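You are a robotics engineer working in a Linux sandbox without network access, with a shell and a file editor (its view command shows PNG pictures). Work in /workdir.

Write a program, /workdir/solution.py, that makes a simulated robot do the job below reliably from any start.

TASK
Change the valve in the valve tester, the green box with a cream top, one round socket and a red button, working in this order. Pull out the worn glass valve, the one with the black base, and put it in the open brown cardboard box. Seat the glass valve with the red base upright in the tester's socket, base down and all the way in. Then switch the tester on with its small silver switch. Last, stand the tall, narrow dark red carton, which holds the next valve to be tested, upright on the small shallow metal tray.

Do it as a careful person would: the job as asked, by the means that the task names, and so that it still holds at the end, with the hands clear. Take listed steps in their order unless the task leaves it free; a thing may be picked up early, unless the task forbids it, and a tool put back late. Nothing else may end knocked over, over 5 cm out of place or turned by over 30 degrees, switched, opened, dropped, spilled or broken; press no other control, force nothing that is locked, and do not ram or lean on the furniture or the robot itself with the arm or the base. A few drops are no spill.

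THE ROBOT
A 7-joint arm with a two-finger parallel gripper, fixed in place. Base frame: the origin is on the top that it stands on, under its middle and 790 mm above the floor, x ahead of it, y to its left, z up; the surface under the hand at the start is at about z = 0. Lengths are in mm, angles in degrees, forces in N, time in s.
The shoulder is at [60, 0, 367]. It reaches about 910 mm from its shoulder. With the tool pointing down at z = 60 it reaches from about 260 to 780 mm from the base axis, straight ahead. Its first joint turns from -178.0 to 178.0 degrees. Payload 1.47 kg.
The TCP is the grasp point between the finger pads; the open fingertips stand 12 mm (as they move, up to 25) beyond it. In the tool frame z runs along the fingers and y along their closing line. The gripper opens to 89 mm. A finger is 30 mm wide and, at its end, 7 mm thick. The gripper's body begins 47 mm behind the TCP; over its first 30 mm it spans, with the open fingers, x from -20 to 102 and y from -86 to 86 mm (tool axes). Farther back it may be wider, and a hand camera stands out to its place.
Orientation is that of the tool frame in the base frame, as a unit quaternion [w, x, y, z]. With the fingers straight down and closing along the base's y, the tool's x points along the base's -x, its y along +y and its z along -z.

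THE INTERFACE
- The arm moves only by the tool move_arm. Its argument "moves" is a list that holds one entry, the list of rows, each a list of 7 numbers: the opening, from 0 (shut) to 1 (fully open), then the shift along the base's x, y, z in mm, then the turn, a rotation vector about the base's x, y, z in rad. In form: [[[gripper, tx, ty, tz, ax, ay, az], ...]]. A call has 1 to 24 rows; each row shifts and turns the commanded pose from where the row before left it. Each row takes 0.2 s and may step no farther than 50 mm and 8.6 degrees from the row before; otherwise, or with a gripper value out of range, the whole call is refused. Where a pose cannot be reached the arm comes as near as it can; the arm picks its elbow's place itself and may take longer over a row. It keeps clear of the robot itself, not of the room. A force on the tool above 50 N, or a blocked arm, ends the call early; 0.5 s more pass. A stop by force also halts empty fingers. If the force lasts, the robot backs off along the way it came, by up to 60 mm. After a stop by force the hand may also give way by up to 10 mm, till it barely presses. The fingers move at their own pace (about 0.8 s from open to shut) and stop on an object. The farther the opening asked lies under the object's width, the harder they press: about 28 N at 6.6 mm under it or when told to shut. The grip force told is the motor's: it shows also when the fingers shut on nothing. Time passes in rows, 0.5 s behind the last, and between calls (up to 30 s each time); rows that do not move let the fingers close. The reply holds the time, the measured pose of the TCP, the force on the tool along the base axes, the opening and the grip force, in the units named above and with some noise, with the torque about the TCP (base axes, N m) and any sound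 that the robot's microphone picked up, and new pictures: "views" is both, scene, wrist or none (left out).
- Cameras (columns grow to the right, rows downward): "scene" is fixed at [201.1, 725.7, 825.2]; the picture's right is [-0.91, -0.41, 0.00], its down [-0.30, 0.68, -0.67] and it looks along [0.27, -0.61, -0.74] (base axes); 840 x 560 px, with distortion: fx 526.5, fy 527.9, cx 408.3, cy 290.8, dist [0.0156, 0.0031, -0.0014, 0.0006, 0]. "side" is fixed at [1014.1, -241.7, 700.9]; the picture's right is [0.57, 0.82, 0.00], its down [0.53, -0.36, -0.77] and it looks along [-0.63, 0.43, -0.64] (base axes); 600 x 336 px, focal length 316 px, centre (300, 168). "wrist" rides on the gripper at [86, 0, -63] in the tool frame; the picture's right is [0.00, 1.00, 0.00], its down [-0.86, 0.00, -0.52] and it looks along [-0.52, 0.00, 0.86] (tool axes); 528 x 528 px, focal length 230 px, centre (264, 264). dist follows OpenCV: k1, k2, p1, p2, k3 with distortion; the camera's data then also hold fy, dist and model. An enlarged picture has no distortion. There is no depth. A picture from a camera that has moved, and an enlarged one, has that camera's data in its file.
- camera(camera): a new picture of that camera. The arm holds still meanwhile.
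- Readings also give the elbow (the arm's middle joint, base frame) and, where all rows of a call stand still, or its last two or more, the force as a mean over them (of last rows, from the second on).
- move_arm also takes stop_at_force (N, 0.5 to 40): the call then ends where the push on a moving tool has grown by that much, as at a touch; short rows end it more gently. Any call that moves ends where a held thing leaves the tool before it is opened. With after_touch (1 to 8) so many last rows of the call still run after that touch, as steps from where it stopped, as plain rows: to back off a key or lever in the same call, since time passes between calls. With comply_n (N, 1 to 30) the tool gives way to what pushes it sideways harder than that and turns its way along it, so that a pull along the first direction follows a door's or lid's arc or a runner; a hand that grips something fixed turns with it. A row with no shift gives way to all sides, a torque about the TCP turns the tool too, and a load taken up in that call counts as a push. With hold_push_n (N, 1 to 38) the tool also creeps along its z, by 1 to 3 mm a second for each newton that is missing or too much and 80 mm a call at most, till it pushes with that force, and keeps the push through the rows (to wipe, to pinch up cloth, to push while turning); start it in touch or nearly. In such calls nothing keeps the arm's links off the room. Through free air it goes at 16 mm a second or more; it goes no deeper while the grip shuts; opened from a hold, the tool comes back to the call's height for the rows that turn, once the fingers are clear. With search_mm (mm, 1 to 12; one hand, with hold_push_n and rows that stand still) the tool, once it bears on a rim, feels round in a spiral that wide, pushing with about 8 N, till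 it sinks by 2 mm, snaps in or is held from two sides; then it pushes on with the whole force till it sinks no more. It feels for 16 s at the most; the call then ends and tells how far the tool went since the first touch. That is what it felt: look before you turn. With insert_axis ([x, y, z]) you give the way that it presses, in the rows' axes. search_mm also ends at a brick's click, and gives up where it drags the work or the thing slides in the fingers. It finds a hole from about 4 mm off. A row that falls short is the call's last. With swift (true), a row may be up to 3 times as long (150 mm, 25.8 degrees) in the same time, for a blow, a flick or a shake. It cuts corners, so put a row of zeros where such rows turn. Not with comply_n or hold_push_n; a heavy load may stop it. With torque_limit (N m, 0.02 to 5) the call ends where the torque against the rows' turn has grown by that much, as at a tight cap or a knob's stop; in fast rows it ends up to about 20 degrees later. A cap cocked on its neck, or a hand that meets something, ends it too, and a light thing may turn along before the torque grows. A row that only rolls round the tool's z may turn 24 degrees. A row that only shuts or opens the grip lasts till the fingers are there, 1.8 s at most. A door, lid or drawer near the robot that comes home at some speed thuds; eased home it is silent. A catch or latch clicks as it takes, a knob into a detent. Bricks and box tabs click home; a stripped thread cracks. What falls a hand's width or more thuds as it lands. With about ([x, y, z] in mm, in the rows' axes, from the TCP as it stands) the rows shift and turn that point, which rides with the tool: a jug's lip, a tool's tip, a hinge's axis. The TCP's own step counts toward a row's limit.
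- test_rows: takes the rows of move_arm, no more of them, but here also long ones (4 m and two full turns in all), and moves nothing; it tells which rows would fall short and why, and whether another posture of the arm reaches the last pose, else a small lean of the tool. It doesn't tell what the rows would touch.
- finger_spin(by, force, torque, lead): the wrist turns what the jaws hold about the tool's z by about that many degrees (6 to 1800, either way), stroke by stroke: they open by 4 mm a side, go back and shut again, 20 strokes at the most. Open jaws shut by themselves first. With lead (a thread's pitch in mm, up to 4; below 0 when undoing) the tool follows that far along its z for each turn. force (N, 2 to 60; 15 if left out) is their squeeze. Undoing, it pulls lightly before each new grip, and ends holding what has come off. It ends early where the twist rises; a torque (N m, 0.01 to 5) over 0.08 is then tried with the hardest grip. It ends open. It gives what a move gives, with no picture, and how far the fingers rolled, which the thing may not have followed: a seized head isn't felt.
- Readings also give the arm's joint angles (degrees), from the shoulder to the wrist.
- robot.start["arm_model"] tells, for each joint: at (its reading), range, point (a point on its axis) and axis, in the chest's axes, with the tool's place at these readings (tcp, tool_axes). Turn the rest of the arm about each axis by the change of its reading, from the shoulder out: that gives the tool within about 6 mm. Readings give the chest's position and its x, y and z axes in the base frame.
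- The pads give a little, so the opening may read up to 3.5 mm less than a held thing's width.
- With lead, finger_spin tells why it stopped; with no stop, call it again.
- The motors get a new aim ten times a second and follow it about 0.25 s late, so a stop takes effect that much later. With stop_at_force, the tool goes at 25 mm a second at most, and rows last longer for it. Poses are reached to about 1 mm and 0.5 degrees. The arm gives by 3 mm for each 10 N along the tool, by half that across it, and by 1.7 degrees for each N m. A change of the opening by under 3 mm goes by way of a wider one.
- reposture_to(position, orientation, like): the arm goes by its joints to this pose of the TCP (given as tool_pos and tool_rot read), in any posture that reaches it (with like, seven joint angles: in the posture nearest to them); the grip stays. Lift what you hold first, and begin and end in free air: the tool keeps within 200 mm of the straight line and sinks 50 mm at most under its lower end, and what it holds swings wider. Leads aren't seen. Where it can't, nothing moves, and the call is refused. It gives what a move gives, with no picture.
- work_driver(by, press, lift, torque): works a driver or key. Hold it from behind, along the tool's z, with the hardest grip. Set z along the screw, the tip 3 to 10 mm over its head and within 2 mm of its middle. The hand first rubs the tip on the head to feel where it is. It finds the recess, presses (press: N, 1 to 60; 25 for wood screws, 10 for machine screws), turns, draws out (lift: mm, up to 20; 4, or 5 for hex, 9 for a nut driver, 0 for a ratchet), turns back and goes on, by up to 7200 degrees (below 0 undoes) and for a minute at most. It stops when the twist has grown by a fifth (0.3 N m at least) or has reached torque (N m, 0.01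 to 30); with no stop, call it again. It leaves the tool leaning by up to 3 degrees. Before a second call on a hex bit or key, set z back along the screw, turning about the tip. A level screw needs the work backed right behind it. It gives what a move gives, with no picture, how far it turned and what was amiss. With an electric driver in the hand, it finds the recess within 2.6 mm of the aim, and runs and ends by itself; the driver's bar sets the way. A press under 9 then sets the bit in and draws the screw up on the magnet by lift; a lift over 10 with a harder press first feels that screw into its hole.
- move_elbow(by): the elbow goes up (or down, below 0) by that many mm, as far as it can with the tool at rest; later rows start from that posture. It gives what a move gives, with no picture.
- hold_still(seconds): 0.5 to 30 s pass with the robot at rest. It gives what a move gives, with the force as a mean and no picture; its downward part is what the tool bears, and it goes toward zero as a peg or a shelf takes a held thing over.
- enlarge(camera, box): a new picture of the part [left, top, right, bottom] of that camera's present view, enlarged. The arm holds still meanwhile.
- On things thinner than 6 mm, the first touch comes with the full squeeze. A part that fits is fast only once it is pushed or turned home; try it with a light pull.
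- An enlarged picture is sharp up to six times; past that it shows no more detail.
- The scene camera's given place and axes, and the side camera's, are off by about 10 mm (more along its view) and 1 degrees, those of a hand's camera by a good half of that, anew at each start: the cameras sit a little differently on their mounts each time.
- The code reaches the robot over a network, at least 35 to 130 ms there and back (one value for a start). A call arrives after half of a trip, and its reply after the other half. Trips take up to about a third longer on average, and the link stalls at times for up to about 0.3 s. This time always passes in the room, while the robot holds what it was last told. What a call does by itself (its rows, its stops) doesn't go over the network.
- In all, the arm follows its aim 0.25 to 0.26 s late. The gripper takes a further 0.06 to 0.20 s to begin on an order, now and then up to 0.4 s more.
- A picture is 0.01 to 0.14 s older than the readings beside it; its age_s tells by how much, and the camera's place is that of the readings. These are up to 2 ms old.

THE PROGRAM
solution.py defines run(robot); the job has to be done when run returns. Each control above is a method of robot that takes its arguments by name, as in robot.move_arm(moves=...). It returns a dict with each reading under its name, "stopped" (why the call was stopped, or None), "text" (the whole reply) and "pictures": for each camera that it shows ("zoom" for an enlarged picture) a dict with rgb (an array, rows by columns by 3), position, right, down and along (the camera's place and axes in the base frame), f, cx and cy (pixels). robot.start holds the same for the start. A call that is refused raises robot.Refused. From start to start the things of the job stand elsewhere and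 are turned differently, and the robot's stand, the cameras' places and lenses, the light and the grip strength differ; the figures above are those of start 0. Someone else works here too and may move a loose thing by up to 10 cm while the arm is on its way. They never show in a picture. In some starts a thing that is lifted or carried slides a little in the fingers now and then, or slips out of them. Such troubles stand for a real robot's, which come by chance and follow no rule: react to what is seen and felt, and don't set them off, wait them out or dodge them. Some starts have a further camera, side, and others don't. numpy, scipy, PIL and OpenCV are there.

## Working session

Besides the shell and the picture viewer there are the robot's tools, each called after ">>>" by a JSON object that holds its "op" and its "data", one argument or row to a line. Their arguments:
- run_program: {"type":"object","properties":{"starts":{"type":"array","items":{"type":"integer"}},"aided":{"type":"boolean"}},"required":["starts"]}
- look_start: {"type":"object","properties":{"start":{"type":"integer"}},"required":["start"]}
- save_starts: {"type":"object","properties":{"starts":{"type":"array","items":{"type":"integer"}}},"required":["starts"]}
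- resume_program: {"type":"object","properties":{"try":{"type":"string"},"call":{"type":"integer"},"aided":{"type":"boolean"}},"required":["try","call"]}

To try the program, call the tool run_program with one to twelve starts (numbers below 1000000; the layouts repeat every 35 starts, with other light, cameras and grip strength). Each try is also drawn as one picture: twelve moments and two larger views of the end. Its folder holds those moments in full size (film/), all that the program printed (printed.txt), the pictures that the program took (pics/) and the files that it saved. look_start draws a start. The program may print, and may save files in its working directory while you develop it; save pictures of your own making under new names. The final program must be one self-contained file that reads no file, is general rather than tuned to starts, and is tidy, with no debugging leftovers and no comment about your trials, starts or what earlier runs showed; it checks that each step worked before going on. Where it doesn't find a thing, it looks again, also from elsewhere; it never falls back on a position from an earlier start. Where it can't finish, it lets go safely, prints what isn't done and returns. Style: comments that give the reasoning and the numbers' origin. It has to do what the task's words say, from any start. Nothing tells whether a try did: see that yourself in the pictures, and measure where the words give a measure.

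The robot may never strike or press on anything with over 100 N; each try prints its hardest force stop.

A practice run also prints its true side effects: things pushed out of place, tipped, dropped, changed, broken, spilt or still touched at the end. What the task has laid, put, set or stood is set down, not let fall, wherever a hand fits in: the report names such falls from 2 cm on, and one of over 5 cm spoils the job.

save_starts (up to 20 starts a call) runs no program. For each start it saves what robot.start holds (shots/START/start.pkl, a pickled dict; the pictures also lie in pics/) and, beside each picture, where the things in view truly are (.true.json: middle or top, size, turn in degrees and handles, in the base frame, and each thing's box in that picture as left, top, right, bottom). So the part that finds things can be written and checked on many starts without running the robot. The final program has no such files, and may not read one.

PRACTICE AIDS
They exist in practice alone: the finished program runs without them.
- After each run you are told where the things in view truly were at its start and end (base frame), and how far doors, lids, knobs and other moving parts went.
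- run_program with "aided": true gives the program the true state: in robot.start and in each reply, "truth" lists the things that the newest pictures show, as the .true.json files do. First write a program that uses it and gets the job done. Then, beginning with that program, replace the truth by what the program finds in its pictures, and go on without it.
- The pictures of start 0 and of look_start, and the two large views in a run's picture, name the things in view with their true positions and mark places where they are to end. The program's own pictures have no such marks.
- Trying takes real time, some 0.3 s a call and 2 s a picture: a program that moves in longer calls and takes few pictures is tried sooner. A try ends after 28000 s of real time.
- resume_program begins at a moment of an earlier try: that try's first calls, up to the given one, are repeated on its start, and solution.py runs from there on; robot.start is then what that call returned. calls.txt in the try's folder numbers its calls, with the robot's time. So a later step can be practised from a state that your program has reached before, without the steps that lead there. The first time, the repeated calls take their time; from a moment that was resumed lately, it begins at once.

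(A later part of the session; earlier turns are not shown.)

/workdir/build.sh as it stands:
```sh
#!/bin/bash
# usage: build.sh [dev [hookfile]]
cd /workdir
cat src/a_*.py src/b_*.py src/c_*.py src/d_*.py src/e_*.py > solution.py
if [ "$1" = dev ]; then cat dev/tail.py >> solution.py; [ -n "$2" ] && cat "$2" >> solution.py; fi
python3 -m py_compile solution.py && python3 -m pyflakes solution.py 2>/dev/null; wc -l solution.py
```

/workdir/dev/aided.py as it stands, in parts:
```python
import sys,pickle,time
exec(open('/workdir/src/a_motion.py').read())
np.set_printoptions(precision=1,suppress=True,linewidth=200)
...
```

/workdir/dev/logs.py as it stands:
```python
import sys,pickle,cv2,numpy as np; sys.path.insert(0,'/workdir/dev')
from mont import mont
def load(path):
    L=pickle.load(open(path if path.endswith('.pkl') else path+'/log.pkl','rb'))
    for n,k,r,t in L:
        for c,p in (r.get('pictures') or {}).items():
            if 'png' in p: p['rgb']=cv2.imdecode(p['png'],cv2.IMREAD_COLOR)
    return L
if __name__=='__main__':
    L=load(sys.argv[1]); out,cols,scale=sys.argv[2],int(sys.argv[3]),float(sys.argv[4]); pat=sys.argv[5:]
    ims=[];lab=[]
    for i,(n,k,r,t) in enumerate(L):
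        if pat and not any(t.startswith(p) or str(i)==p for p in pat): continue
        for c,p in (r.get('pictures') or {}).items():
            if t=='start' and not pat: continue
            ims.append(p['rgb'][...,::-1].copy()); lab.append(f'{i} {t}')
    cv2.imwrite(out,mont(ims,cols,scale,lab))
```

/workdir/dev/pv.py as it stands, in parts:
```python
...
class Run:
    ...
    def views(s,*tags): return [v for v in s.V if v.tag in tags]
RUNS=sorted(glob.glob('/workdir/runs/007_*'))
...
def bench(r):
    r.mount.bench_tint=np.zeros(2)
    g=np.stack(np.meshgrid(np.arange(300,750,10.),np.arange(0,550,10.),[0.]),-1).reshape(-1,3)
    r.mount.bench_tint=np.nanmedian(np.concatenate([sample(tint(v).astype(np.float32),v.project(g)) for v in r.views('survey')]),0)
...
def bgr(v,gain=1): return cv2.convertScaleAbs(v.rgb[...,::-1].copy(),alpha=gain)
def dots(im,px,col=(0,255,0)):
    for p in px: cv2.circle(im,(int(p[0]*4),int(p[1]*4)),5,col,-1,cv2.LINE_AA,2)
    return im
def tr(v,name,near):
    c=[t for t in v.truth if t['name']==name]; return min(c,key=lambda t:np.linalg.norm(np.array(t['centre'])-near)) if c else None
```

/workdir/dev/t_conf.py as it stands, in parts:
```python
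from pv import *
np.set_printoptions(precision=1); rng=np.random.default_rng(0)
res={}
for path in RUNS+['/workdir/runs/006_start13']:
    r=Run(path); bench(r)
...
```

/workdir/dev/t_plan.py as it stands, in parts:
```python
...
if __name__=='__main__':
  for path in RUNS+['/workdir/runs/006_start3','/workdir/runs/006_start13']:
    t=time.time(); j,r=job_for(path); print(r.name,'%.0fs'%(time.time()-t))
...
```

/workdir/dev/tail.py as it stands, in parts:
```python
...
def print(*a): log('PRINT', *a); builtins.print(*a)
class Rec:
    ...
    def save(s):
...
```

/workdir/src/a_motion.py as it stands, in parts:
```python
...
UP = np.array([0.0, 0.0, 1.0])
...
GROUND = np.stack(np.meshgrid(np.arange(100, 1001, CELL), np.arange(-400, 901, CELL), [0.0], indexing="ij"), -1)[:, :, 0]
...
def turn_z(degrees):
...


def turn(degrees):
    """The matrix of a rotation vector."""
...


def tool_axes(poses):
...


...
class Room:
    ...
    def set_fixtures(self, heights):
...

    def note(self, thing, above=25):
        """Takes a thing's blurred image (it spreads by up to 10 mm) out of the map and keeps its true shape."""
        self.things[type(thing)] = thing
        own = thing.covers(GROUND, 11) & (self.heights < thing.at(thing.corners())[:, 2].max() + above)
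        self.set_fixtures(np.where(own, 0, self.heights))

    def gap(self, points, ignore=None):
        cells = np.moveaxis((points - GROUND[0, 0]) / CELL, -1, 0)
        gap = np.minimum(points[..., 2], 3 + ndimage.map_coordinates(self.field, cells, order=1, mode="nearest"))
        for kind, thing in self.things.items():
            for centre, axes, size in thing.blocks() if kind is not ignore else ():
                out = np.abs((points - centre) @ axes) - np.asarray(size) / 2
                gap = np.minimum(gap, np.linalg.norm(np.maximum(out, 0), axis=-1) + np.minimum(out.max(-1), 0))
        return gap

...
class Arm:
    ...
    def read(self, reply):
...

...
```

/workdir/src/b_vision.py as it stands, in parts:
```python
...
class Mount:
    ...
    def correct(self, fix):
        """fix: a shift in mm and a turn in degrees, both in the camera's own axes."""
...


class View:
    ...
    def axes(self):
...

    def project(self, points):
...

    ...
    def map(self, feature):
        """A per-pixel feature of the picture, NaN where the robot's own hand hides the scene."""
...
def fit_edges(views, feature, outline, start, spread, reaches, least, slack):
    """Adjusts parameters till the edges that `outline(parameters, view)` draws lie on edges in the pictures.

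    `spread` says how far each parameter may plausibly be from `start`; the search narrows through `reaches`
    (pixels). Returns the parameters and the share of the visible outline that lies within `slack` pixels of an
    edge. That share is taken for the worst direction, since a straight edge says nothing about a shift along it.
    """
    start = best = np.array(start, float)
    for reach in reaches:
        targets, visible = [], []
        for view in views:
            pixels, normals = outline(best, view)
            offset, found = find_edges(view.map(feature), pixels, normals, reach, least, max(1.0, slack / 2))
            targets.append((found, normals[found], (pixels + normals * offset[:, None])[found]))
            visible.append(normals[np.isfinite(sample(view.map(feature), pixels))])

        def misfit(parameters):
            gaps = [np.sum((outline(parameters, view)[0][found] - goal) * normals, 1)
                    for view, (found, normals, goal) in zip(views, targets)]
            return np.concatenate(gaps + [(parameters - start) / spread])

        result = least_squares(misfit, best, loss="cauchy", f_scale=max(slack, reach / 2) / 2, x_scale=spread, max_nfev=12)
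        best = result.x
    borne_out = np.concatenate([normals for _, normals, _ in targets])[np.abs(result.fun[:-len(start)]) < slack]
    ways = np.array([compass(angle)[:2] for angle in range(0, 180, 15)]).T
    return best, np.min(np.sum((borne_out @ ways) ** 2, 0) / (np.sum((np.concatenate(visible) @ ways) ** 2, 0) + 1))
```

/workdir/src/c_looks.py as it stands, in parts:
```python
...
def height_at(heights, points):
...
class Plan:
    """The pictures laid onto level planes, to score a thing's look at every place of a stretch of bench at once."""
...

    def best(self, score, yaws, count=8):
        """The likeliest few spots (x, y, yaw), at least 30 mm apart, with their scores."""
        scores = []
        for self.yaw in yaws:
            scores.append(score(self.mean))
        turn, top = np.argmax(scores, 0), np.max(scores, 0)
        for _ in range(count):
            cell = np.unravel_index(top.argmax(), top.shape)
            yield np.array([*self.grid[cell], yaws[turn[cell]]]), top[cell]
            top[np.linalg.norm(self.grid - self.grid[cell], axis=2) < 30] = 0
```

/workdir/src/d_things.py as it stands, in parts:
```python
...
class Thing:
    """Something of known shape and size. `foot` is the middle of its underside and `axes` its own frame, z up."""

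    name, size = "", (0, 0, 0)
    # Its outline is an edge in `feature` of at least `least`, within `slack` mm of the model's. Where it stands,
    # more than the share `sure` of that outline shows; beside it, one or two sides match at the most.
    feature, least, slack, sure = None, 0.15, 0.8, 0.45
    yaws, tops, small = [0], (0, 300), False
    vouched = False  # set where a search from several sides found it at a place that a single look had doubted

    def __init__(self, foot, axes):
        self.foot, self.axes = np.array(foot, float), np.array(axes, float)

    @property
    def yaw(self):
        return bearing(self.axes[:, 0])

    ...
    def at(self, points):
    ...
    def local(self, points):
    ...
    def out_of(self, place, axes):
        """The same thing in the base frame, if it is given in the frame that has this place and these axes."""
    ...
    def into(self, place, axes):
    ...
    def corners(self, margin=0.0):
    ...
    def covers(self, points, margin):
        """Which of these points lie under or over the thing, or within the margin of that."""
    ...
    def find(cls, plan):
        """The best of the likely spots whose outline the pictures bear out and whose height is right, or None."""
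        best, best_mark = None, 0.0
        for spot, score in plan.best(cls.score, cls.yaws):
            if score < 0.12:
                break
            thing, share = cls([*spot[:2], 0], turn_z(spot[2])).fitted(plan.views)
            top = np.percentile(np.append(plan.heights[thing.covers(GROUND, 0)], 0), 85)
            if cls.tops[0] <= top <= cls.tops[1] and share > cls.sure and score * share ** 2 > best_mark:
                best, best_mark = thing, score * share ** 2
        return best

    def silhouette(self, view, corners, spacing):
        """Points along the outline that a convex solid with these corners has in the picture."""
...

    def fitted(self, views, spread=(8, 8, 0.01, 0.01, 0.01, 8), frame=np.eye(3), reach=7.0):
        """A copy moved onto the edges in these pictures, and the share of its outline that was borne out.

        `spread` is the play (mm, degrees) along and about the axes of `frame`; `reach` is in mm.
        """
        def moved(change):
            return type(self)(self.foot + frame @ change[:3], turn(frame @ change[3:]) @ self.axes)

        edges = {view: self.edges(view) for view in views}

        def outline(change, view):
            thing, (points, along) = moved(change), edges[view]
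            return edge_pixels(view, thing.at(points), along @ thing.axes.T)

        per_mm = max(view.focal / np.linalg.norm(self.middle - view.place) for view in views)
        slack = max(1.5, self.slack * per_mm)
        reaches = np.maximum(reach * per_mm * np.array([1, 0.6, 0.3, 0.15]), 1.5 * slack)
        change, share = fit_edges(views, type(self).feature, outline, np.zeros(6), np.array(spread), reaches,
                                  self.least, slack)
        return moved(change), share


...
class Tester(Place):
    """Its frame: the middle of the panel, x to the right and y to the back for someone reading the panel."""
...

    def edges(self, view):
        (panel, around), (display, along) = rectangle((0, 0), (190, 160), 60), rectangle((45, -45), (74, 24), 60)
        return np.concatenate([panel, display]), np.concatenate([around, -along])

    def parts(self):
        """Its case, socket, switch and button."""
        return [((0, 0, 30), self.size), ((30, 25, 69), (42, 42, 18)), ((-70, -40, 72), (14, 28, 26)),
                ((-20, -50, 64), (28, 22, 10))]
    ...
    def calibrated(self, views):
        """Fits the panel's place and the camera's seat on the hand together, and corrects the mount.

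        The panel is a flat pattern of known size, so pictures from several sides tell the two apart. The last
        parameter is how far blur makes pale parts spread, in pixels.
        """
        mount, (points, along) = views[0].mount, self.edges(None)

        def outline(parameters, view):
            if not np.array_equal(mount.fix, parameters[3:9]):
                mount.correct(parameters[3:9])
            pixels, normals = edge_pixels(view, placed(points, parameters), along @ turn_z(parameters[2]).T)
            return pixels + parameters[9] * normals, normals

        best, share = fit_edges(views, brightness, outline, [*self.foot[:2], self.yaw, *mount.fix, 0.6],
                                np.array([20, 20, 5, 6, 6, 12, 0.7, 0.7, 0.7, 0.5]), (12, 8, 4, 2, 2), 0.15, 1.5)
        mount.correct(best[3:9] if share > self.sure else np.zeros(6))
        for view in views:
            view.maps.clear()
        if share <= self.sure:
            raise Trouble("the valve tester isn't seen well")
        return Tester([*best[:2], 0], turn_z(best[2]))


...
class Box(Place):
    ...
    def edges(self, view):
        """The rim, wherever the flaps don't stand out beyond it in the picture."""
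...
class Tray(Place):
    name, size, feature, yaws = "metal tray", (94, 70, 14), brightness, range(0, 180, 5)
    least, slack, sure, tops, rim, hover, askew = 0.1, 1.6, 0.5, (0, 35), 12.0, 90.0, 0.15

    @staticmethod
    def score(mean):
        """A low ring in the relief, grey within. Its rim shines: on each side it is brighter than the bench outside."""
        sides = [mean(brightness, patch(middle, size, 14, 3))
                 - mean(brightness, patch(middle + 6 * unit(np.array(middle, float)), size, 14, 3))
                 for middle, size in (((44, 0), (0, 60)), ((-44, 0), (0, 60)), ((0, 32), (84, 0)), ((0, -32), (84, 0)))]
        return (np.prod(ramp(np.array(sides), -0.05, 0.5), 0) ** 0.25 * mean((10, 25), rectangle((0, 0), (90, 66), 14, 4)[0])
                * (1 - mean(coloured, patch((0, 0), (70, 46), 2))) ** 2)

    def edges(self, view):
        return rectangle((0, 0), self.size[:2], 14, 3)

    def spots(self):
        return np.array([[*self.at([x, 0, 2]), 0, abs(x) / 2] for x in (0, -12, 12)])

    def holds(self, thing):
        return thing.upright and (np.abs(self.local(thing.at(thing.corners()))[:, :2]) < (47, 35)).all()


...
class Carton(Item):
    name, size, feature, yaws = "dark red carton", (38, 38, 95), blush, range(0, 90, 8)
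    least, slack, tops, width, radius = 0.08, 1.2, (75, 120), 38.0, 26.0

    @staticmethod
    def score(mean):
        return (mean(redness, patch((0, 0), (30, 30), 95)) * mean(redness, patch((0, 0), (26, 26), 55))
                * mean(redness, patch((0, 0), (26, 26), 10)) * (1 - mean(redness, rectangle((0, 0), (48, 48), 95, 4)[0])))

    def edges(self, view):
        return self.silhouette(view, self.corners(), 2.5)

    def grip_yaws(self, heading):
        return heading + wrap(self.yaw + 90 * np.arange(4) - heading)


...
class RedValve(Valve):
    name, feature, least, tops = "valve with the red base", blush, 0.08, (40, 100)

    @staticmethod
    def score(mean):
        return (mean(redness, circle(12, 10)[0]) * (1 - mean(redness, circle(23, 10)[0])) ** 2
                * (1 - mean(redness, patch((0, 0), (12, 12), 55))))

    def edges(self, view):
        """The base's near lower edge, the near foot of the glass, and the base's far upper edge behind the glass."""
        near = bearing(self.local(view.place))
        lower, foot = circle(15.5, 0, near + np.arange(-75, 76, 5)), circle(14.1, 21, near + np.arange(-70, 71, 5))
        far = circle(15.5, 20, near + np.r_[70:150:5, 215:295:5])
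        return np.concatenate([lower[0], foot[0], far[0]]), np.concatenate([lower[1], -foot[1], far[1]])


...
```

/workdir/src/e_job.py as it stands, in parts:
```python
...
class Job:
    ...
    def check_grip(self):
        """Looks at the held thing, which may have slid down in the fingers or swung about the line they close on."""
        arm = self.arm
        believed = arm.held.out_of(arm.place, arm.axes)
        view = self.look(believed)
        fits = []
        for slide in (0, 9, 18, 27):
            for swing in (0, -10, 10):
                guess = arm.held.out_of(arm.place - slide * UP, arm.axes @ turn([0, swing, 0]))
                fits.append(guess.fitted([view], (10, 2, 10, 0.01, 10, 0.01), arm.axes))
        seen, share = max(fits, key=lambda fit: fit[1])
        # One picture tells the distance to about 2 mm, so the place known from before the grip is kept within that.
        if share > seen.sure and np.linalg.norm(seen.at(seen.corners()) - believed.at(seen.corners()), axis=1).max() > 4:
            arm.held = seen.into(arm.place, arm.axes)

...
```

View /workdir/tmp/m1.png

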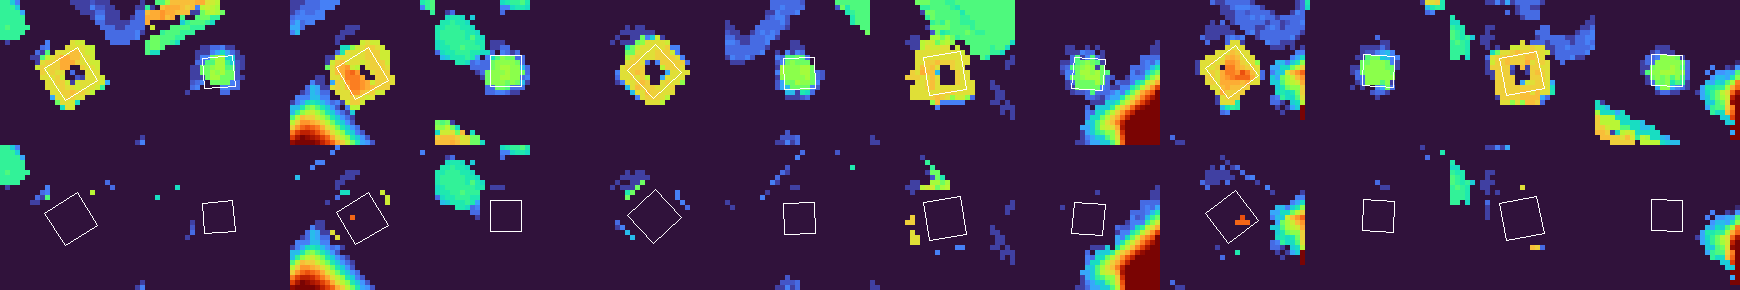

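```bash
cd /workdir; python3 - <<'E'
s=open('src/a_motion.py').read()
a=s.index('    def note(self'); b=s.index('    def gap(self')
s=s[:a]+'''    def note(self, thing):
        """Keeps a thing's true shape and takes its blurred image out of the map.

        Stereo widens everything by about 10 mm a side, so what is then left beside it under three cells wide is
        more of that image.
        """
        self.things[type(thing)] = thing
        heights = np.where(thing.covers(GROUND, 11), 0, self.heights)
        self.set_fixtures(np.where(thing.covers(GROUND, 30), ndimage.grey_opening(heights, 3), heights))

'''+s[b:]
open('src/a_motion.py','w').write(s)
E
cd dev; python3 t_plan.py
```

```text
box [0.9 3.5] tray [-1.8  0.5] carton [ 0.4 -0.6] red [-1.7  1.7] worn [0. 0.] 
007_start1 47s
  WornValve cost 3.4 [732.  -53.  117.  -44.5  10. ] gap 17 -> [433.4 477.4  59.   51.9  10. ] gap 25  route 2 zmax 200 0.5s 0.1s
  RedValve cost 5.8 [320.3 343.7  53.   62.8  10. ] gap 19 -> [732.  -53.  117.   -4.5  10. ] gap 14  route 2 zmax 200 0.3s 0.3s
  Carton cost 1.6 [593.4 221.4  67.   32.   10. ] gap 42 -> [689.2 161.5  69.   44.4  10. ] gap 27  route 1 zmax 159 0.3s 0.0s
box [1.9 2.2] tray [-1.1  0.3] carton [-0.4  0.2] red [ 1.3 -0.1] worn [0. 0.] 
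007_start11 33s
  WornValve cost 3.4 [732.  -53.  117.  -44.5  10. ] gap 17 -> [399.6 436.5  59.   52.1  10. ] gap 22  route 2 zmax 200 0.4s 0.1s
  RedValve cost 6.7 [566.3 296.9  53.   70.4  10. ] gap 19 -> [732.  -53.  117.   -4.5  10. ] gap 14  route 1 zmax 187 0.2s 0.0s
  Carton cost 3.9 [558.6  75.2  67.  -59.    0. ] gap 27 -> [665.9 130.3  69.   32.2   0. ] gap 23  route 1 zmax 159 0.3s 0.0s
box [-2.6  1.2] tray [0.6 0.5] carton [-0.2  0.2] red [ 0.9 -0.7] worn [-2.6 -1.7] 
007_start4 28s
  WornValve cost 9.0 [731.4 -91.7 113.   -7.8  20. ] gap 21 -> [569.7 589.9  59.   39.2  20. ] gap 13  route 2 zmax 240 5.0s 0.1s
  RedValve cost 4.9 [578.9  73.3  53.    8.   10. ] gap 27 -> [697.  -88.  117.  -37.9  10. ] gap 15  route 1 zmax 187 0.2s 0.0s
  Carton cost 1.6 [410.8 328.2  67.   42.9  10. ] gap 45 -> [655.6 125.5  66.7  51.9  10. ] gap 24  route 1 zmax 157 0.3s 0.0s
box [-1.9  1.6] tray [-1.3  0.3] carton [ 0.1 -0.4] red [ 1.4 -1. ] worn [0. 0.] 
007_start5 24s
  WornValve cost 3.7 [732.  -53.  117.  -44.5  10. ] gap 17 -> [448.5 472.2  59.   60.6  10. ] gap 22  route 2 zmax 200 0.3s 0.1s
  RedValve cost 11.9 [518.4 204.   53.   44.  -10. ] gap 18 -> [ 732.   -53.   117.  -134.5  -10. ] gap 15  route 1 zmax 187 0.3s 0.0s
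  Carton cost 17.8 [589.1  17.6  67.   99.1  20. ] gap 8 -> [689.7 161.3  69.   44.4  20. ] gap 26  route 1 zmax 159 0.4s 0.0s
box [-3.4 -1.2] tray [-0.7  0.5] carton [-0.3 -0.6] red [-0.6  0.1] worn [0. 0.] 
007_start7 26s
  WornValve cost 4.2 [732.  -53.  117.  -44.5  10. ] gap 17 -> [488.4 490.5  59.   18.9  10. ] gap 23  route 2 zmax 200 0.3s 0.0s
  RedValve cost 4.8 [376.4 304.1  53.   43.9  10. ] gap 28 -> [732.  -53.  117.   -4.5  10. ] gap 14  route 2 zmax 200 0.2s 0.7s
  Carton cost 4.9 [475.7 245.4  67.   36.9   0. ] gap 17 -> [562.3 212.5  69.   52.9   0. ] gap 33  route 1 zmax 159 0.2s 0.0s
box [3.1 0.9] tray [-1.4  0.9] carton [ 0.  -0.3] red [2.1 0.6] worn [0. 0.] 
007_start9 22s
  WornValve cost 4.3 [767.  -17.  117.  -41.4  10. ] gap 17 -> [390.5 377.8  59.   18.8  10. ] gap 21  route 2 zmax 200 0.3s 2.2s
  RedValve cost 10.2 [527.1 275.6  62.   30.5  10. ] gap 15 -> [767.  -17.  126.   -1.4  10. ] gap 23  route 2 zmax 196 0.4s 0.0s
  Carton cost 2.6 [649.  250.7  67.   11.3   0. ] gap 20 -> [724.6 196.9  69.   46.5   0. ] gap 27  route 1 zmax 159 0.3s 0.0s
box [ 1.  -3.6] tray [-0.4  1.2] carton [0.3 0.4] red None worn None 
006_start3 17sTraceback (most recent call last):
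  File "/workdir/dev/t_plan.py", line 16, in <module>
    t=time.time(); th=j.things[K]; c,p=j.plan_take(th,j.things[G])
                      ~~~~~~~~^^^
KeyError: <class 'pv.WornValve'>
```

```bash
cd /workdir/dev; ls ../tmp/fix_*; python3 - <<'E'
from t_plan import *
for path in ('/workdir/runs/006_start3','/workdir/runs/006_start13'):
    r=Run(path); r.mount.correct(np.zeros(6)); bench(r); V=r.views('survey'); print(len(V),[v.tool_place.round() for v in V][:14],len(r.views('tester')))
    spot,sc=next(Plan(V,None,(100,-400),(1000,900)).best(Tester.score,Tester.yaws)); te=Tester([*spot[:2],0],turn_z(spot[2])).calibrated(V+r.views('tester'))
    print(te.foot[:2]-r.panel[:2],r.mount.fix); np.save(f'/workdir/tmp/fix_{r.name}.npy',r.mount.fix)
    f='/workdir/tmp/H_%s.npy'%r.name
    if os.path.exists(f): os.remove(f)
E
sed -i "s#for path in RUNS+\['/workdir/runs/006_start3','/workdir/runs/006_start13'\]:#for path in sys.argv[1:]:#" t_plan.py; python3 t_plan.py /workdir/runs/006_start3 /workdir/runs/006_start13
```

```text
../tmp/fix_006_start13.npy
../tmp/fix_006_start3.npy
../tmp/fix_007_start1.npy
../tmp/fix_007_start11.npy
../tmp/fix_007_start4.npy
../tmp/fix_007_start5.npy
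../tmp/fix_007_start7.npy
../tmp/fix_007_start9.npy
4 [array([432.,  79., 380.]), array([318., 306., 402.]), array([474., 461., 340.]), array([563., 327., 300.])] 3
[-0.1 -0.1] [ -3.5  -2.6 -13.8   0.4  -0.2   1.1]
4 [array([432.,  80., 380.]), array([317., 305., 399.]), array([475., 460., 340.]), array([565., 327., 300.])] 3
[-0.1  0.2] [-0.   0.6  9.   0.5 -0.2  0.1]
box [ 1.  -3.6] tray [-0.4  1.2] carton [0.2 0.4] red None worn None 
006_start3 17sTraceback (most recent call last):
  File "/workdir/dev/t_plan.py", line 16, in <module>
    t=time.time(); th=j.things[K]; c,p=j.plan_take(th,j.things[G])
                      ~~~~~~~~^^^
KeyError: <class 'pv.WornValve'>
```

```bash
cd /workdir; ./build.sh dev
```

```text
1364 solution.py
```

>>> {"op": "run_program", "data": {
  "starts": [3],
  "aided": true
}}

```text
start 3: the program ran to its end; ended at 283 s after 160 calls; force stops 0; side effects: none; picture: runs/008_start3/film.png
truly, at the start (base frame, mm): power valve middle [732.0, -53.0, 105.0], turned -45.0 degrees; mailing carton middle [627.0, 653.0, 50.0], turned 163.0 degrees; power valve middle [515.0, 23.0, 41.0], turned 69.0 degrees; valve tester socket top [732.0, -53.0, 63.0], turned -135.0 degrees; valve tester power switch middle [753.0, 68.0, 72.0], turned to -0.0 degrees (shut 0.0, open 50.0); boxed power valve middle [421.0, 233.0, 48.0], turned 66.0 degrees; parts tray middle [642.0, 148.0, 7.0], turned 15.0 degrees; metronome pendulum catch middle [446.0, 148.0, 202.0], turned to -0.0 degrees (shut 0.0, open 70.0); metronome pendulum middle [441.0, 153.0, 131.0], turned to 0.0 degrees (shut -28.0, open 28.0); metronome middle [471.0, 123.0, 105.0], turned -135.0 degrees; radio microphone pack middle [598.0, 343.0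, 28.0], turned -135.0 degrees; radio microphone pack middle [651.0, 290.0, 28.0], turned -135.0 degrees; metronome winding key middle [424.0, 70.0, 40.0], turned to -0.0 degrees (shut 0.0, open 360.0); radio microphone pack middle [647.0, 392.0, 28.0], turned -135.0 degrees; radio microphone pack middle [700.0, 339.0, 28.0], turned -135.0 degrees; battery meter test button middle [724.0, 229.0, 29.0], slid to -0.0 (shut 0.0, open 2.0)
truly, at the end (base frame, mm): power valve middle [595.0, 638.0, 47.0], turned 19.0 degrees; mailing carton middle [627.0, 653.0, 50.0], turned 162.0 degrees; power valve middle [735.0, -53.0, 105.0], turned 81.0 degrees; valve tester socket top [732.0, -53.0, 63.0], turned -135.0 degrees; valve tester power switch middle [760.0, 60.0, 72.0], turned to 49.8 degrees (shut 0.0, open 50.0); boxed power valve middle [644.0, 148.0, 50.0], turned 105.0 degrees; parts tray middle [642.0, 149.0, 7.0], turned 14.0 degrees; metronome pendulum catch middle [446.0, 148.0, 202.0], turned to -0.0 degrees (shut 0.0, open 70.0); metronome pendulum middle [441.0, 153.0, 131.0], turned to 0.0 degrees (shut -28.0, open 28.0); metronome middle [471.0, 123.0, 105.0], turned -135.0 degrees; valve tester test button middle [714.0, 35.0, 63.0], slid to -0.0 (shut 0.0, open 2.0); metronome winding key middle [424.0, 70.0, 40.0], turned to -0.0 degrees (shut 0.0, open 360.0); soldering iron middle [412.0, 12.0, 43.0], turned -135.0 degrees; soldering iron cord middle [580.0, -77.0, 11.0]; valve tester middle [735.0, -14.0, 39.0], turned -135.0 degrees; soldering station power switch middle [577.0, -155.0, 64.0], turned to -0.0 degrees (shut 0.0, open 50.0)
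truly, parts that move: valve tester power switch turns from 0 (shut) to 50 (open) degrees: -0 at the start, -0 to 50 on the way, 49.8 at the end; metronome pendulum catch turns from 0 (shut) to 70 (open) degrees: -0 at the start, -0 to -0 on the way, -0 at the end; metronome pendulum turns from -28 (shut) to 28 (open) degrees: 0 at the start, 0 to 0 on the way, 0 at the end; metronome winding key turns from 0 (shut) to 360 (open) degrees: -0 at the start, -0 to -0 on the way, -0 at the end; battery meter test button slides from 0 (shut) to 2 (open) mm: -0 at the start, -0 to -0 on the way, -0 at the end; soldering station power switch turns from 0 (shut) to 50 (open) degrees: -0 at the start, -0 to -0 on the way, -0 at the end; soldering station heat knob turns from 0 (shut) to 270 (open) degrees: 0 at the start, 0 to 0 on the way, 0 at the end; valve tester test button slides from 0 (shut) to 2 (open) mm: -0 at the start, -0 to -0 on the way, -0 at the end
Trying again: the dark red carton is no longer where it was
All steps are done.
```

```bash
cd /workdir; cut -c1-190 runs/008_start3/trace.txt
```

```text
      fit 0.90 Box[628.7 650.2   0. ] y162 t0 err[ 1.7 -2.8  0. ] tt0
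      fit 0.49 Box[641.8 624.9  -0. ] y72 t0 err[ 14.8 -28.1  -0. ] tt0
[33-32 t61 c4.5] recognise(Box, Plan) -> Box[628.7 650.2   0. ] y162 t0 err[ 1.7 -2.8  0. ] tt0 
      fit 0.91 Tray[642.3 148.4  -2.3] y15 t0 err[ 0.3  0.4 -2.3] tt0
[33-32 t61 c8.5] recognise(Tray, Plan) -> Tray[642.3 148.4  -2.3] y15 t0 err[ 0.3  0.4 -2.3] tt0 
      fit 0.78 Carton[421.4 233.4   0. ] y65 t0 err[ 0.4  0.4 -0.5] tt0
[33-32 t61 c7.3] recognise(Carton, Plan) -> None 
      fit 0.38 RedValve[514.8  20.3   0. ] y-7 t0 err[-0.2 -2.7 -0.5] tt0
[33-32 t61 c7.9] recognise(RedValve, Plan) -> None 
[33-32 t61 c1.0] recognise(WornValve, Plan) -> WornValve[732.1 -53.1  64. ] y0 t0 err[ 0.1 -0.1 -0.5] tt0 
[1-32 t61 c63.6] survey(0) -> True 
[33-32 t61 c31.6] plan_take(WornValve[732.1 -53.1  64. ] y0 t0, Box[628.7 650.2   0. ] y162 t0) -> (30.77, [732.1 -53.1 135.   -4.5  36. ]) 
      fit 0.84 Tester[735.6 -14.6   0. ] y-135 t0 err[-0.1 -0.5  1. ] ttNone
[34-34 t95 c0.1] confirm(Tester) -> [-0.1 -0.5  0. ] 
[33-44 t109 c0.2] take(WornValve, [732.1 -53.1 135.   -4.5  36. ]) -> None 
      fit 0.92 Box[628.8 650.3  -0. ] y163 t0 err[ 1.8 -2.7 -0. ] tt0
[46-46 t116 c0.1] confirm(Box) -> [ 0.1  0.1 -0. ] 
    STOP 50 stopped in row 12: the force on the tool changed by as much as was asked; the commanded po [595.9, 637.0, 77.6] [0.5, 1.3, 1.0] 28.4
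[48-51 t125 c0.0] lower([594.4 637.3  77.3  60.   36. ], Box[628.8 650.3  -0. ] y163 t0) -> True [0.8 0.1 0.1] gap 8
[45-53 t128 c1.6] put(Box) -> None 
      fit 0.76 RedValve[513.4  22.4   0. ] y-0 t0 err[-1.6 -0.6 -0.5] tt0
[64-63 t140 c2.8] recognise(RedValve, Plan) -> RedValve[513.4  22.4   0. ] y-0 t0 err[-1.6 -0.6 -0.5] tt0 
[64-63 t140 c0.4] plan_take(RedValve[513.4  22.4   0. ] y-0 t0, Tester[735.6 -14.6   0. ] y-135 t0) -> (6.50, [513.4  22.4  62.  -17.2  10. ]) 
      fit 0.91 RedValve[514.2  22.5   0. ] y2 t0 err[-0.8 -0.5 -0.5] tt0
[65-66 t152 c0.1] confirm(RedValve) -> [ 0.8  0.1 -0. ] 
      fit 0.96 RedValve[513.9  22.7  -0. ] y2 t0 err[-1.1 -0.3 -0.5] tt0
[73-74 t161 c0.1] confirm(RedValve) -> [-0.3  0.2 -0. ] 
[64-79 t167 c0.3] take(RedValve, [513.4  22.4  62.  -17.2  10. ]) -> None 
      fit 0.95 Tester[736. -14.   0.] y-135 t0 err[0.5 0.1 1. ] ttNone
[81-81 t170 c0.1] confirm(Tester) -> [0.4 0.6 0. ] 
      grip first 0.98 best 0.98 RedValve[730.1 -54.  132.9] y14 t0 err[-0.6 -0.  -0.6] tt0
[82-83 t171 c1.0] check_grip() -> None RedValve[730.2 -53.8 133.2] y14 t0 err[-0.8  0.3 -0.3] tt0
    STOP 86 stopped in row 4: the force on the tool changed by as much as was asked; the commanded pos [733.8, -52.9, 127.0] [0.5, -0.7, 0.3] 28.4
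[85-87 t178 c0.0] lower([732.8 -53.  127.   -4.5  10.1], Tester[736. -14.   0.] y-135 t0) -> True [ 1.   0.1 -0. ] gap 24
      fit 0.63 RedValve[734.1 -53.2  64. ] y-9 t0 err[-0.9 -0.2 -0.5] tt0
[90-91 t182 c0.1] confirm(RedValve) -> [ 1.7 -0.3 -0. ] 
[80-91 t182 c1.3] put(Tester) -> None 
      fit 0.96 Tester[735.6 -13.9   0. ] y-135 t0 err[0.  0.2 1. ] ttNone
[93-93 t185 c0.1] confirm(Tester) -> [-0.4  0.1  0. ] 
      display 1.27
[92-103 t203 c0.2] switch_on(0) -> True 
[114-113 t213 c0.1] recognise(Carton, Plan) -> None 
      fit 0.66 Carton[421.6 234.1   0. ] y66 t0 err[ 0.6  1.1 -0.5] tt0
[124-123 t229 c0.8] recognise(Carton, Plan) -> Carton[421.6 234.1   0. ] y66 t0 err[ 0.6  1.1 -0.5] tt0 
[124-123 t229 c0.1] plan_take(Carton[421.6 234.1   0. ] y66 t0, Tray[642.3 148.4  -2.3] y15 t0) -> (4.06, [421.6 234.1  67.  -23.5  10. ]) 
      fit 0.97 Carton[421.6 233.1   0. ] y65 t0 err[ 0.6  0.1 -0.5] tt0
[125-125 t237 c0.1] confirm(Carton) -> [-0. -1.  0.] 
      fit 0.96 Carton[421.3 233.2   0. ] y65 t0 err[ 0.3  0.2 -0.5] tt0
[130-130 t244 c0.1] confirm(Carton) -> [-0.3  0.1 -0. ] 
[124-135 t251 c0.4] take(Carton, [421.6 234.1  67.  -23.5  10. ]) -> None 
      fit 0.91 Tray[641.5 147.9  -2.3] y15 t0 err[-0.5 -0.1 -2.3] tt0
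[137-137 t255 c0.1] confirm(Tray) -> [-0.8 -0.5  0. ] 
      grip first 0.93 best 0.93 Carton[640.1 145.8  84.6] y103 t3 err[-0.6 -0.6 -4. ] tt0
[138-138 t256 c1.0] check_grip() -> None Carton[640.1 145.8  84.6] y103 t3 err[-0.6 -0.6 -4. ] tt0
    STOP 144 stopped in row 3: the force on the tool changed by as much as was asked; the commanded pos [641.3, 147.4, 69.6] [0.5, 0.2, 0.5] 38.0
[140-145 t266 c0.0] lower([641.  148.1  70.   14.3  13.5], Tray[641.5 147.9  -2.3] y15 t0) -> True [ 0.3 -0.6 -0.4] gap 33
      fit 0.37 Carton[641.5 147.5  -0.3] y12 t0 err[-2.5 -0.5 -2.8] tt0
[148-148 t270 c0.2] confirm(Carton) -> ! 
[136-148 t270 c1.9] put(Tray) -> ! 
PRINT Trying again: the dark red carton is no longer where it was
[149-150 t272 c0.0] back_off() -> None 
      fit 0.66 Carton[644.6 148.5   0. ] y16 t0 err[ 0.6  0.5 -2.5] tt0
      fit 0.44 Carton[647.7 149.3   0. ] y17 t0 err[ 3.7  1.3 -2.5] tt0
[161-160 t283 c1.4] recognise(Carton, Plan) -> Carton[644.6 148.5   0. ] y16 t0 err[ 0.6  0.5 -2.5] tt0 
[161-160 t283 c0.0] back_off() -> None 
PRINT All steps are done.
real 571 clock 283
```

```bash
cd /workdir; python3 - <<'E'
s=open('src/b_vision.py').read()
s=s.replace('''    start = best = np.array(start, float)
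    for reach in reaches:''','''    start, spread, steps = np.array(start, float), np.array(spread, float), np.zeros(len(start))
    for reach in reaches:''')
s=s.replace("pixels, normals = outline(best, view)","pixels, normals = outline(start + steps * spread, view)")
s=s.replace('''        def misfit(parameters):
            gaps = [np.sum((outline(parameters, view)[0][found] - goal) * normals, 1)
                    for view, (found, normals, goal) in zip(views, targets)]
            return np.concatenate(gaps + [(parameters - start) / spread])

        result = least_squares(misfit, best, loss="cauchy", f_scale=max(slack, reach / 2) / 2, x_scale=spread, max_nfev=12)
        best = result.x
''','''        def misfit(trial):
            gaps = [np.sum((outline(start + trial * spread, view)[0][found] - goal) * normals, 1)
                    for view, (found, normals, goal) in zip(views, targets)]
            return np.concatenate(gaps + [trial])

        result = least_squares(misfit, steps, loss="cauchy", f_scale=max(slack, reach / 2) / 2, max_nfev=12)
        steps = result.x
''')
s=s.replace('''    return best, np.min(np.sum((borne_out @ ways) ** 2, 0) / (np.sum((np.concatenate(visible) @ ways) ** 2, 0) + 1))''','''    share = np.sum((borne_out @ ways) ** 2, 0) / (np.sum((np.concatenate(visible) @ ways) ** 2, 0) + 1)
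    return start + steps * spread, share.min()''')
open('src/b_vision.py','w').write(s)

s=open('src/d_things.py').read()
s=s.replace("spread=(8, 8, 0.01, 0.01, 0.01, 8)","spread=(8, 8, 0, 0, 0, 8)")
s=s.replace('''np.zeros(6), np.array(spread), reaches,
                                  self.least, slack)''','''np.zeros(6), spread, reaches, self.least, slack)''')
s=s.replace("np.array([20, 20, 5, 6, 6, 12, 0.7, 0.7, 0.7, 0.5])","(20, 20, 5, 6, 6, 12, 0.7, 0.7, 0.7, 0.5)")
s=s.replace("    yaws, tops, small = [0], (0, 300), False\n","    yaws, lowest, small = [0], 0, False  # the turns to try; its least height in the relief; whether to enlarge it\n")
s=s.replace('''            thing, share = cls([*spot[:2], 0], turn_z(spot[2])).fitted(plan.views)
            top = np.percentile(np.append(plan.heights[thing.covers(GROUND, 0)], 0), 85)
            if cls.tops[0] <= top <= cls.tops[1] and share > cls.sure and score * share ** 2 > best_mark:
                best, best_mark = thing, score * share ** 2
''','''            thing = cls([*spot[:2], 0], turn_z(spot[2]))
            views = plan.open_views(thing)
            if views and np.percentile(np.append(plan.heights[thing.covers(GROUND, 0)], 0), 85) >= cls.lowest:
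                thing, share = thing.fitted(views)
                if share > cls.sure and score * share ** 2 > best_mark:
                    best, best_mark = thing, score * share ** 2
''')
s=s.replace("least, slack, sure, tops, rim, hover, askew = 0.1, 1.6, 0.5, (0, 35), 12.0, 90.0, 0.15","least, slack, sure, rim, hover, askew = 0.1, 1.6, 0.5, 12.0, 90.0, 0.15")
s=s.replace("least, slack, tops, width, radius = 0.08, 1.2, (75, 120), 38.0, 26.0","least, slack, lowest, width, radius = 0.08, 1.2, 75, 38.0, 26.0")
s=s.replace('''name, feature, least, tops = "valve with the red base", blush, 0.08, (40, 100)''','''name, feature, least, lowest = "valve with the red base", blush, 0.08, 40''')
open('src/d_things.py','w').write(s)

s=open('src/c_looks.py').read()
s=s.replace('''    def best(self, score''','''    def open_views(self, thing):
        """The pictures in which nothing stands in front of the thing's lower part."""
        views = []
        for view in self.views:
            sight = np.linspace(thing.foot + 10 * UP, view.place, 60)
            sight = sight[~thing.covers(sight, 15)]
            if (height_at(self.heights, sight) < sight[:, 2] + 15).all():
                views.append(view)
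        return views

    def best(self, score''')
open('src/c_looks.py','w').write(s)
s=open('src/e_job.py').read()
s=s.replace("(10, 2, 10, 0.01, 10, 0.01)","(10, 2, 10, 0, 10, 0)")
open('src/e_job.py','w').write(s)
E
cd dev; cat > t_hand2.py <<'E'
from pv import *
rng=np.random.default_rng(0)
for path in RUNS+['/workdir/runs/006_start13']:
    r=Run(path); bench(r); out=[]
    for K,name,g,tags in ((RedValve,'power valve','gripped_red',('over_socketz',)),(Carton,'boxed power valve','gripped_carton',('lifted_carton','over_tray'))):
        v0=r.views(g)[0]; t=tr(v0,name,v0.tool_place); held=K(np.array(t['centre'])-[0,0,t['size'][2]/2],turn_z(t['yaw'])).into(v0.tool_place,v0.tool_axes)
        for tag in tags:
            v=r.views(tag)[0]; t=tr(v,name,v.tool_place); b=held.out_of(v.tool_place,v.tool_axes)
            _,s0=b.fitted([v],(0,)*6); _,s1=b.fitted([v],(1,1,0,0,0,0),v.tool_axes,3); fits=[]
            for slide in (0,9,18,27):
                for swing in (0,-10,10):
                    fits.append(held.out_of(v.tool_place-slide*UP,v.tool_axes@turn([0,swing,0])).fitted([v],(10,2,10,0,10,0),v.tool_axes))
            f,sh=max(fits,key=lambda x:x[1])
            out.append('%s %.2f %.2f best %.2f e%s t%.0f/%d d%.0f(true %.0f)'%(tag[:8],s0,s1,sh,f.middle-t['centre'],np.degrees(np.arccos(f.axes[2,2])),t['tilt'],np.linalg.norm(f.at(f.corners())-b.at(b.corners()),axis=1).max(),np.linalg.norm(b.middle-t['centre'])))
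    print(r.name[4:],' | '.join(out))
E
python3 t_hand2.py
```

```text
start1 over_soc 0.85 0.88 best 0.86 e[-0.7 -0.  -0.7] t1/0 d2(true 1) | lifted_c 0.89 0.89 best 0.88 e[-0.9 -1.   2.1] t1/0 d3(true 1) | over_tra 0.89 0.89 best 0.60 e[-0.1 -0.7 -3.5] t2/0 d5(true 1)
start11 over_soc 0.93 0.95 best 0.95 e[-0.3  0.6 -1.1] t0/0 d2(true 0) | lifted_c 0.61 0.61 best 0.70 e[-2.4  3.2  1.5] t11/0 d14(true 0) | over_tra 0.83 0.86 best 0.86 e[-0.5  0.1 -0.4] t1/0 d1(true 0)
start4 over_soc 0.25 0.92 best 0.94 e[-0.6  0.9 -1.1] t0/0 d2(true 1) | lifted_c 0.17 0.17 best 0.87 e[-0.1 -0.7 -0.7] t10/10 d19(true 12) | over_tra 0.17 0.39 best 0.82 e[-0.7 -1.9 -1.3] t10/10 d22(true 13)
start5 over_soc 0.81 0.91 best 0.93 e[-1.3 -1.2 -0.6] t0/0 d2(true 0) | lifted_c 0.93 0.92 best 0.93 e[0.2 0.6 1. ] t1/0 d2(true 1) | over_tra 0.92 0.89 best 0.90 e[-0.6 -0.8 -1. ] t4/4 d11(true 8)
start7 over_soc 0.40 0.96 best 0.96 e[-1.2  0.6 -1.3] t0/0 d3(true 1) | lifted_c 0.78 0.82 best 0.85 e[-0.3  0.3  0.2] t0/0 d0(true 1) | over_tra 0.80 0.80 best 0.83 e[-0.4 -0.6 -0.2] t0/0 d1(true 1)
start9 over_soc 0.89 0.87 best 0.89 e[-1.2  0.6 -1. ] t1/0 d1(true 1) | lifted_c 0.66 0.71 best 0.73 e[ 1.1 -0.8  2.8] t0/0 d2(true 1) | over_tra 0.70 0.71 best 0.74 e[ 0.5  0.  -1.7] t1/0 d3(true 1)
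start13 over_soc 0.30 0.71 best 0.75 e[-0.9  0.2 -0.9] t0/0 d1(true 2) | lifted_c 0.64 0.64 best 0.77 e[-1.6  1.2  2. ] t6/0 d7(true 0) | over_tra 0.61 0.61 best 0.89 e[ 0.8  0.4 -7.7] t9/0 d15(true 1)
```

```bash
cd /workdir/dev; cat > t_hand3.py <<'E'
from pv import *
ims=[]
for path,tag in (('007_start11','lifted_carton'),('006_start13','over_tray'),('007_start5','over_tray'),('007_start4','over_tray'),('007_start1','over_tray'),('007_start1','hover_carton')):
    r=Run('/workdir/runs/'+path); bench(r); v=r.views(tag)[0]; t=tr(v,'boxed power valve',v.tool_place)
    th=Carton(np.array(t['centre'])-[0,0,47.5],turn_z(t['yaw'])); im=bgr(v,1.6)
    if t['tilt']==0: dots(im,v.project(th.at(th.corners())))
    ims.append(cv2.resize(im[190:470,164:364],None,fx=1.5,fy=1.5,interpolation=cv2.INTER_CUBIC))
cv2.imwrite('/workdir/tmp/m1.png',np.concatenate(ims,1))
E
python3 t_hand3.py
```

```text
(no output)
```

View /workdir/tmp/m1.png

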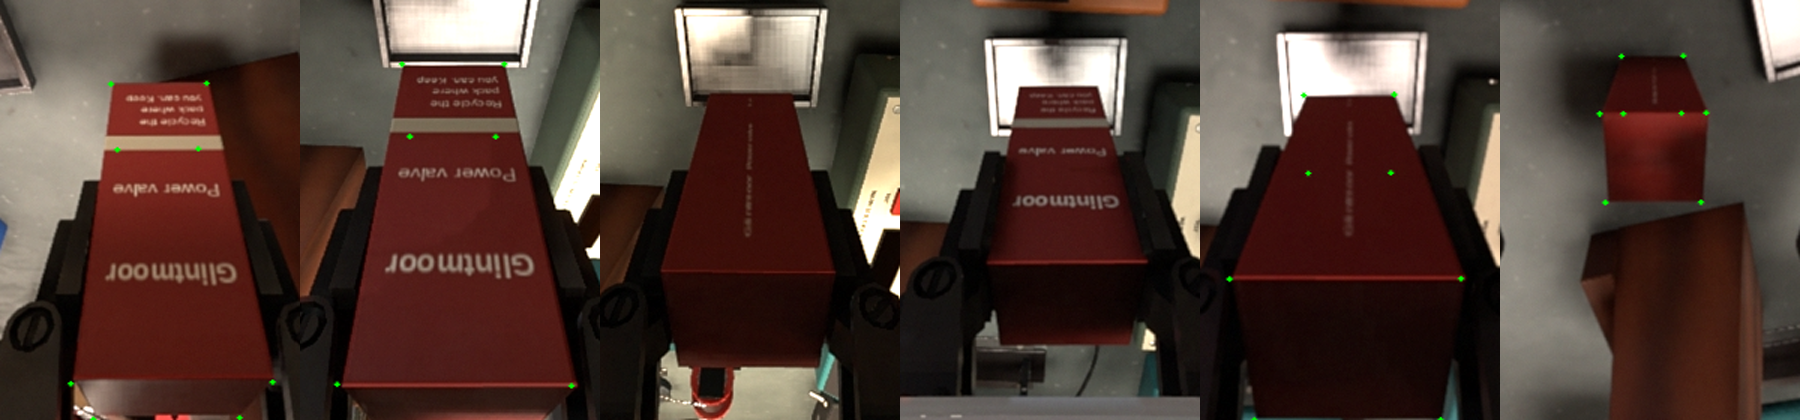

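```bash
cd /workdir; python3 - <<'E'
s=open('src/d_things.py').read()
s=s.replace('''    def edges(self, view):
        return self.silhouette(view, self.corners(), 2.5)
''','''    def edges(self, view):
        """Between the fingers its top lies in the hand's shadow, and the side toward the camera is what stands out."""
        corners = self.corners()
        if np.linalg.norm(self.at([0, 0, 95]) - view.place) < 130:
            corners = corners[np.argsort(corners[:, :2] @ self.local(view.place)[:2])[4:]]
        return self.silhouette(view, corners, 2.5)
''')
open('src/d_things.py','w').write(s)
E
cd dev; python3 t_hand2.py | cut -d'|' -f2-; python3 t_conf.py
```

```text
 lifted_c 0.89 0.88 best 0.89 e[-0.4 -0.7  0.4] t0/0 d0(true 1) | over_tra 0.89 0.88 best 0.85 e[-0.5 -1.1 -1.1] t0/0 d2(true 1)
 lifted_c 0.83 0.83 best 0.80 e[-0.5 -0.1 -0.6] t0/0 d1(true 0) | over_tra 0.83 0.86 best 0.86 e[-0.7 -0.1 -0.4] t0/0 d1(true 0)
 lifted_c 0.45 0.44 best 0.89 e[-0.1 -0.7 -0.5] t10/10 d19(true 12) | over_tra 0.43 0.44 best 0.86 e[  0.5  -0.6 -15.2] t2/10 d29(true 13)
 lifted_c 0.94 0.94 best 0.92 e[0.2 0.2 0.3] t0/0 d0(true 1) | over_tra 0.58 0.58 best 0.91 e[-0.6 -0.8 -0.5] t4/4 d10(true 8)
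 lifted_c 0.78 0.80 best 0.85 e[ 0.7 -1.1 -9.4] t7/0 d15(true 1) | over_tra 0.80 0.80 best 0.83 e[ 0.7  1.  -9.1] t7/0 d15(true 1)
 lifted_c 0.66 0.69 best 0.74 e[ 3.4 -0.4 -7.1] t7/0 d14(true 1) | over_tra 0.70 0.75 best 0.76 e[ 1.6  1.3 -9.3] t7/0 d14(true 1)
 lifted_c 0.59 0.86 best 0.86 e[-0.2 -0.2 -0.1] t0/0 d1(true 0) | over_tra 0.59 0.59 best 0.86 e[-0.2 -0.9 -0. ] t0/0 d2(true 1)
survey box 0.85(-2.8,2.4,-0)!0.00 0.90(-2.0,2.2,0)!0.00 0.78(-1.2,1.8,-1)!0.00 0.87(-1.5,1.9,0)!0.00 0.87(-2.3,2.5,-0)!0.00 0.92(-2.2,2.3,0)!0.00 0.96(-3.1,3.3,-1)!0.00
over_box box 0.89(-2.2,2.5,0)!0.19 0.87(-1.9,3.4,0)!0.34 0.87(-1.4,2.3,-0)!0.16 0.94(-1.8,2.5,0)!0.15 0.74(-2.5,1.9,-0)!0.17 0.52(-2.2,3.2,0)!0.22 0.54(-2.1,2.5,-0)!0.43
over_tray tray 0.58(0.0,-0.0,-0)!0.33 0.77(-0.3,-0.1,-0)!0.44 0.62(0.4,0.7,-0)!0.42 0.67(-0.1,0.1,0)!0.39 0.49(-1.0,-0.3,-0)!0.27 0.78(1.0,1.5,-1)!0.48 0.63(-0.4,-0.2,-0)!0.39
hover_carton carton 0.98(0.2,-0.5,0)!0.05 0.96(-0.7,-0.1,1)!0.22 0.97(0.3,-0.1,0)!0.03 0.77(-0.1,-0.7,0)!0.16 0.97(-0.4,-0.4,0)!0.17 0.94(0.4,-0.5,0)!0.12 0.61(-0.6,-0.5,0)!0.22
around_carton carton 0.95(-0.1,-1.0,-0)!0.35 0.79(-0.8,-0.1,1)!0.36 0.95(-0.1,-0.9,0)!0.12 0.76(-0.3,0.4,-0)!0.37 0.96(-0.6,-0.0,-0)!0.38 0.83(0.1,-0.4,-1)!0.07 0.93(-0.5,-0.5,0)!0.45
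hover_red red 0.88(-0.5,-0.5,-0)!0.03 0.94(-0.4,-1.1,-0)!0.08 0.73(-1.6,-0.2,-0)!0.10 0.96(-1.3,-1.2,-0)!0.14 0.98(-0.2,-0.7,0)!0.05 0.83(-0.7,-0.2,-0)!0.05 0.98(-0.8,-0.3,-0)!0.02
hoverz_red red 0.90(-0.2,-0.1,0)!0.09 0.96(-0.2,-0.7,-0)!0.22 0.93(-0.6,-0.1,-0)!0.31 0.98(-1.0,-0.9,0)!0.15 0.96(0.0,-0.5,-0)!0.17 0.96(-0.1,-0.0,-0)!0.10 0.98(-0.2,-0.1,-0)!0.22
around_red red 0.88(0.2,-0.3,0)!0.02 0.96(-0.3,-1.3,0)!0.16 0.86(-1.3,0.0,0)!0.14 0.81(-0.9,-1.6,0)!0.06 0.98(-0.5,-0.7,0)!0.00 0.81(-0.2,-0.3,-0)!0.04 0.90(-0.6,-0.3,-0)!0.18
```

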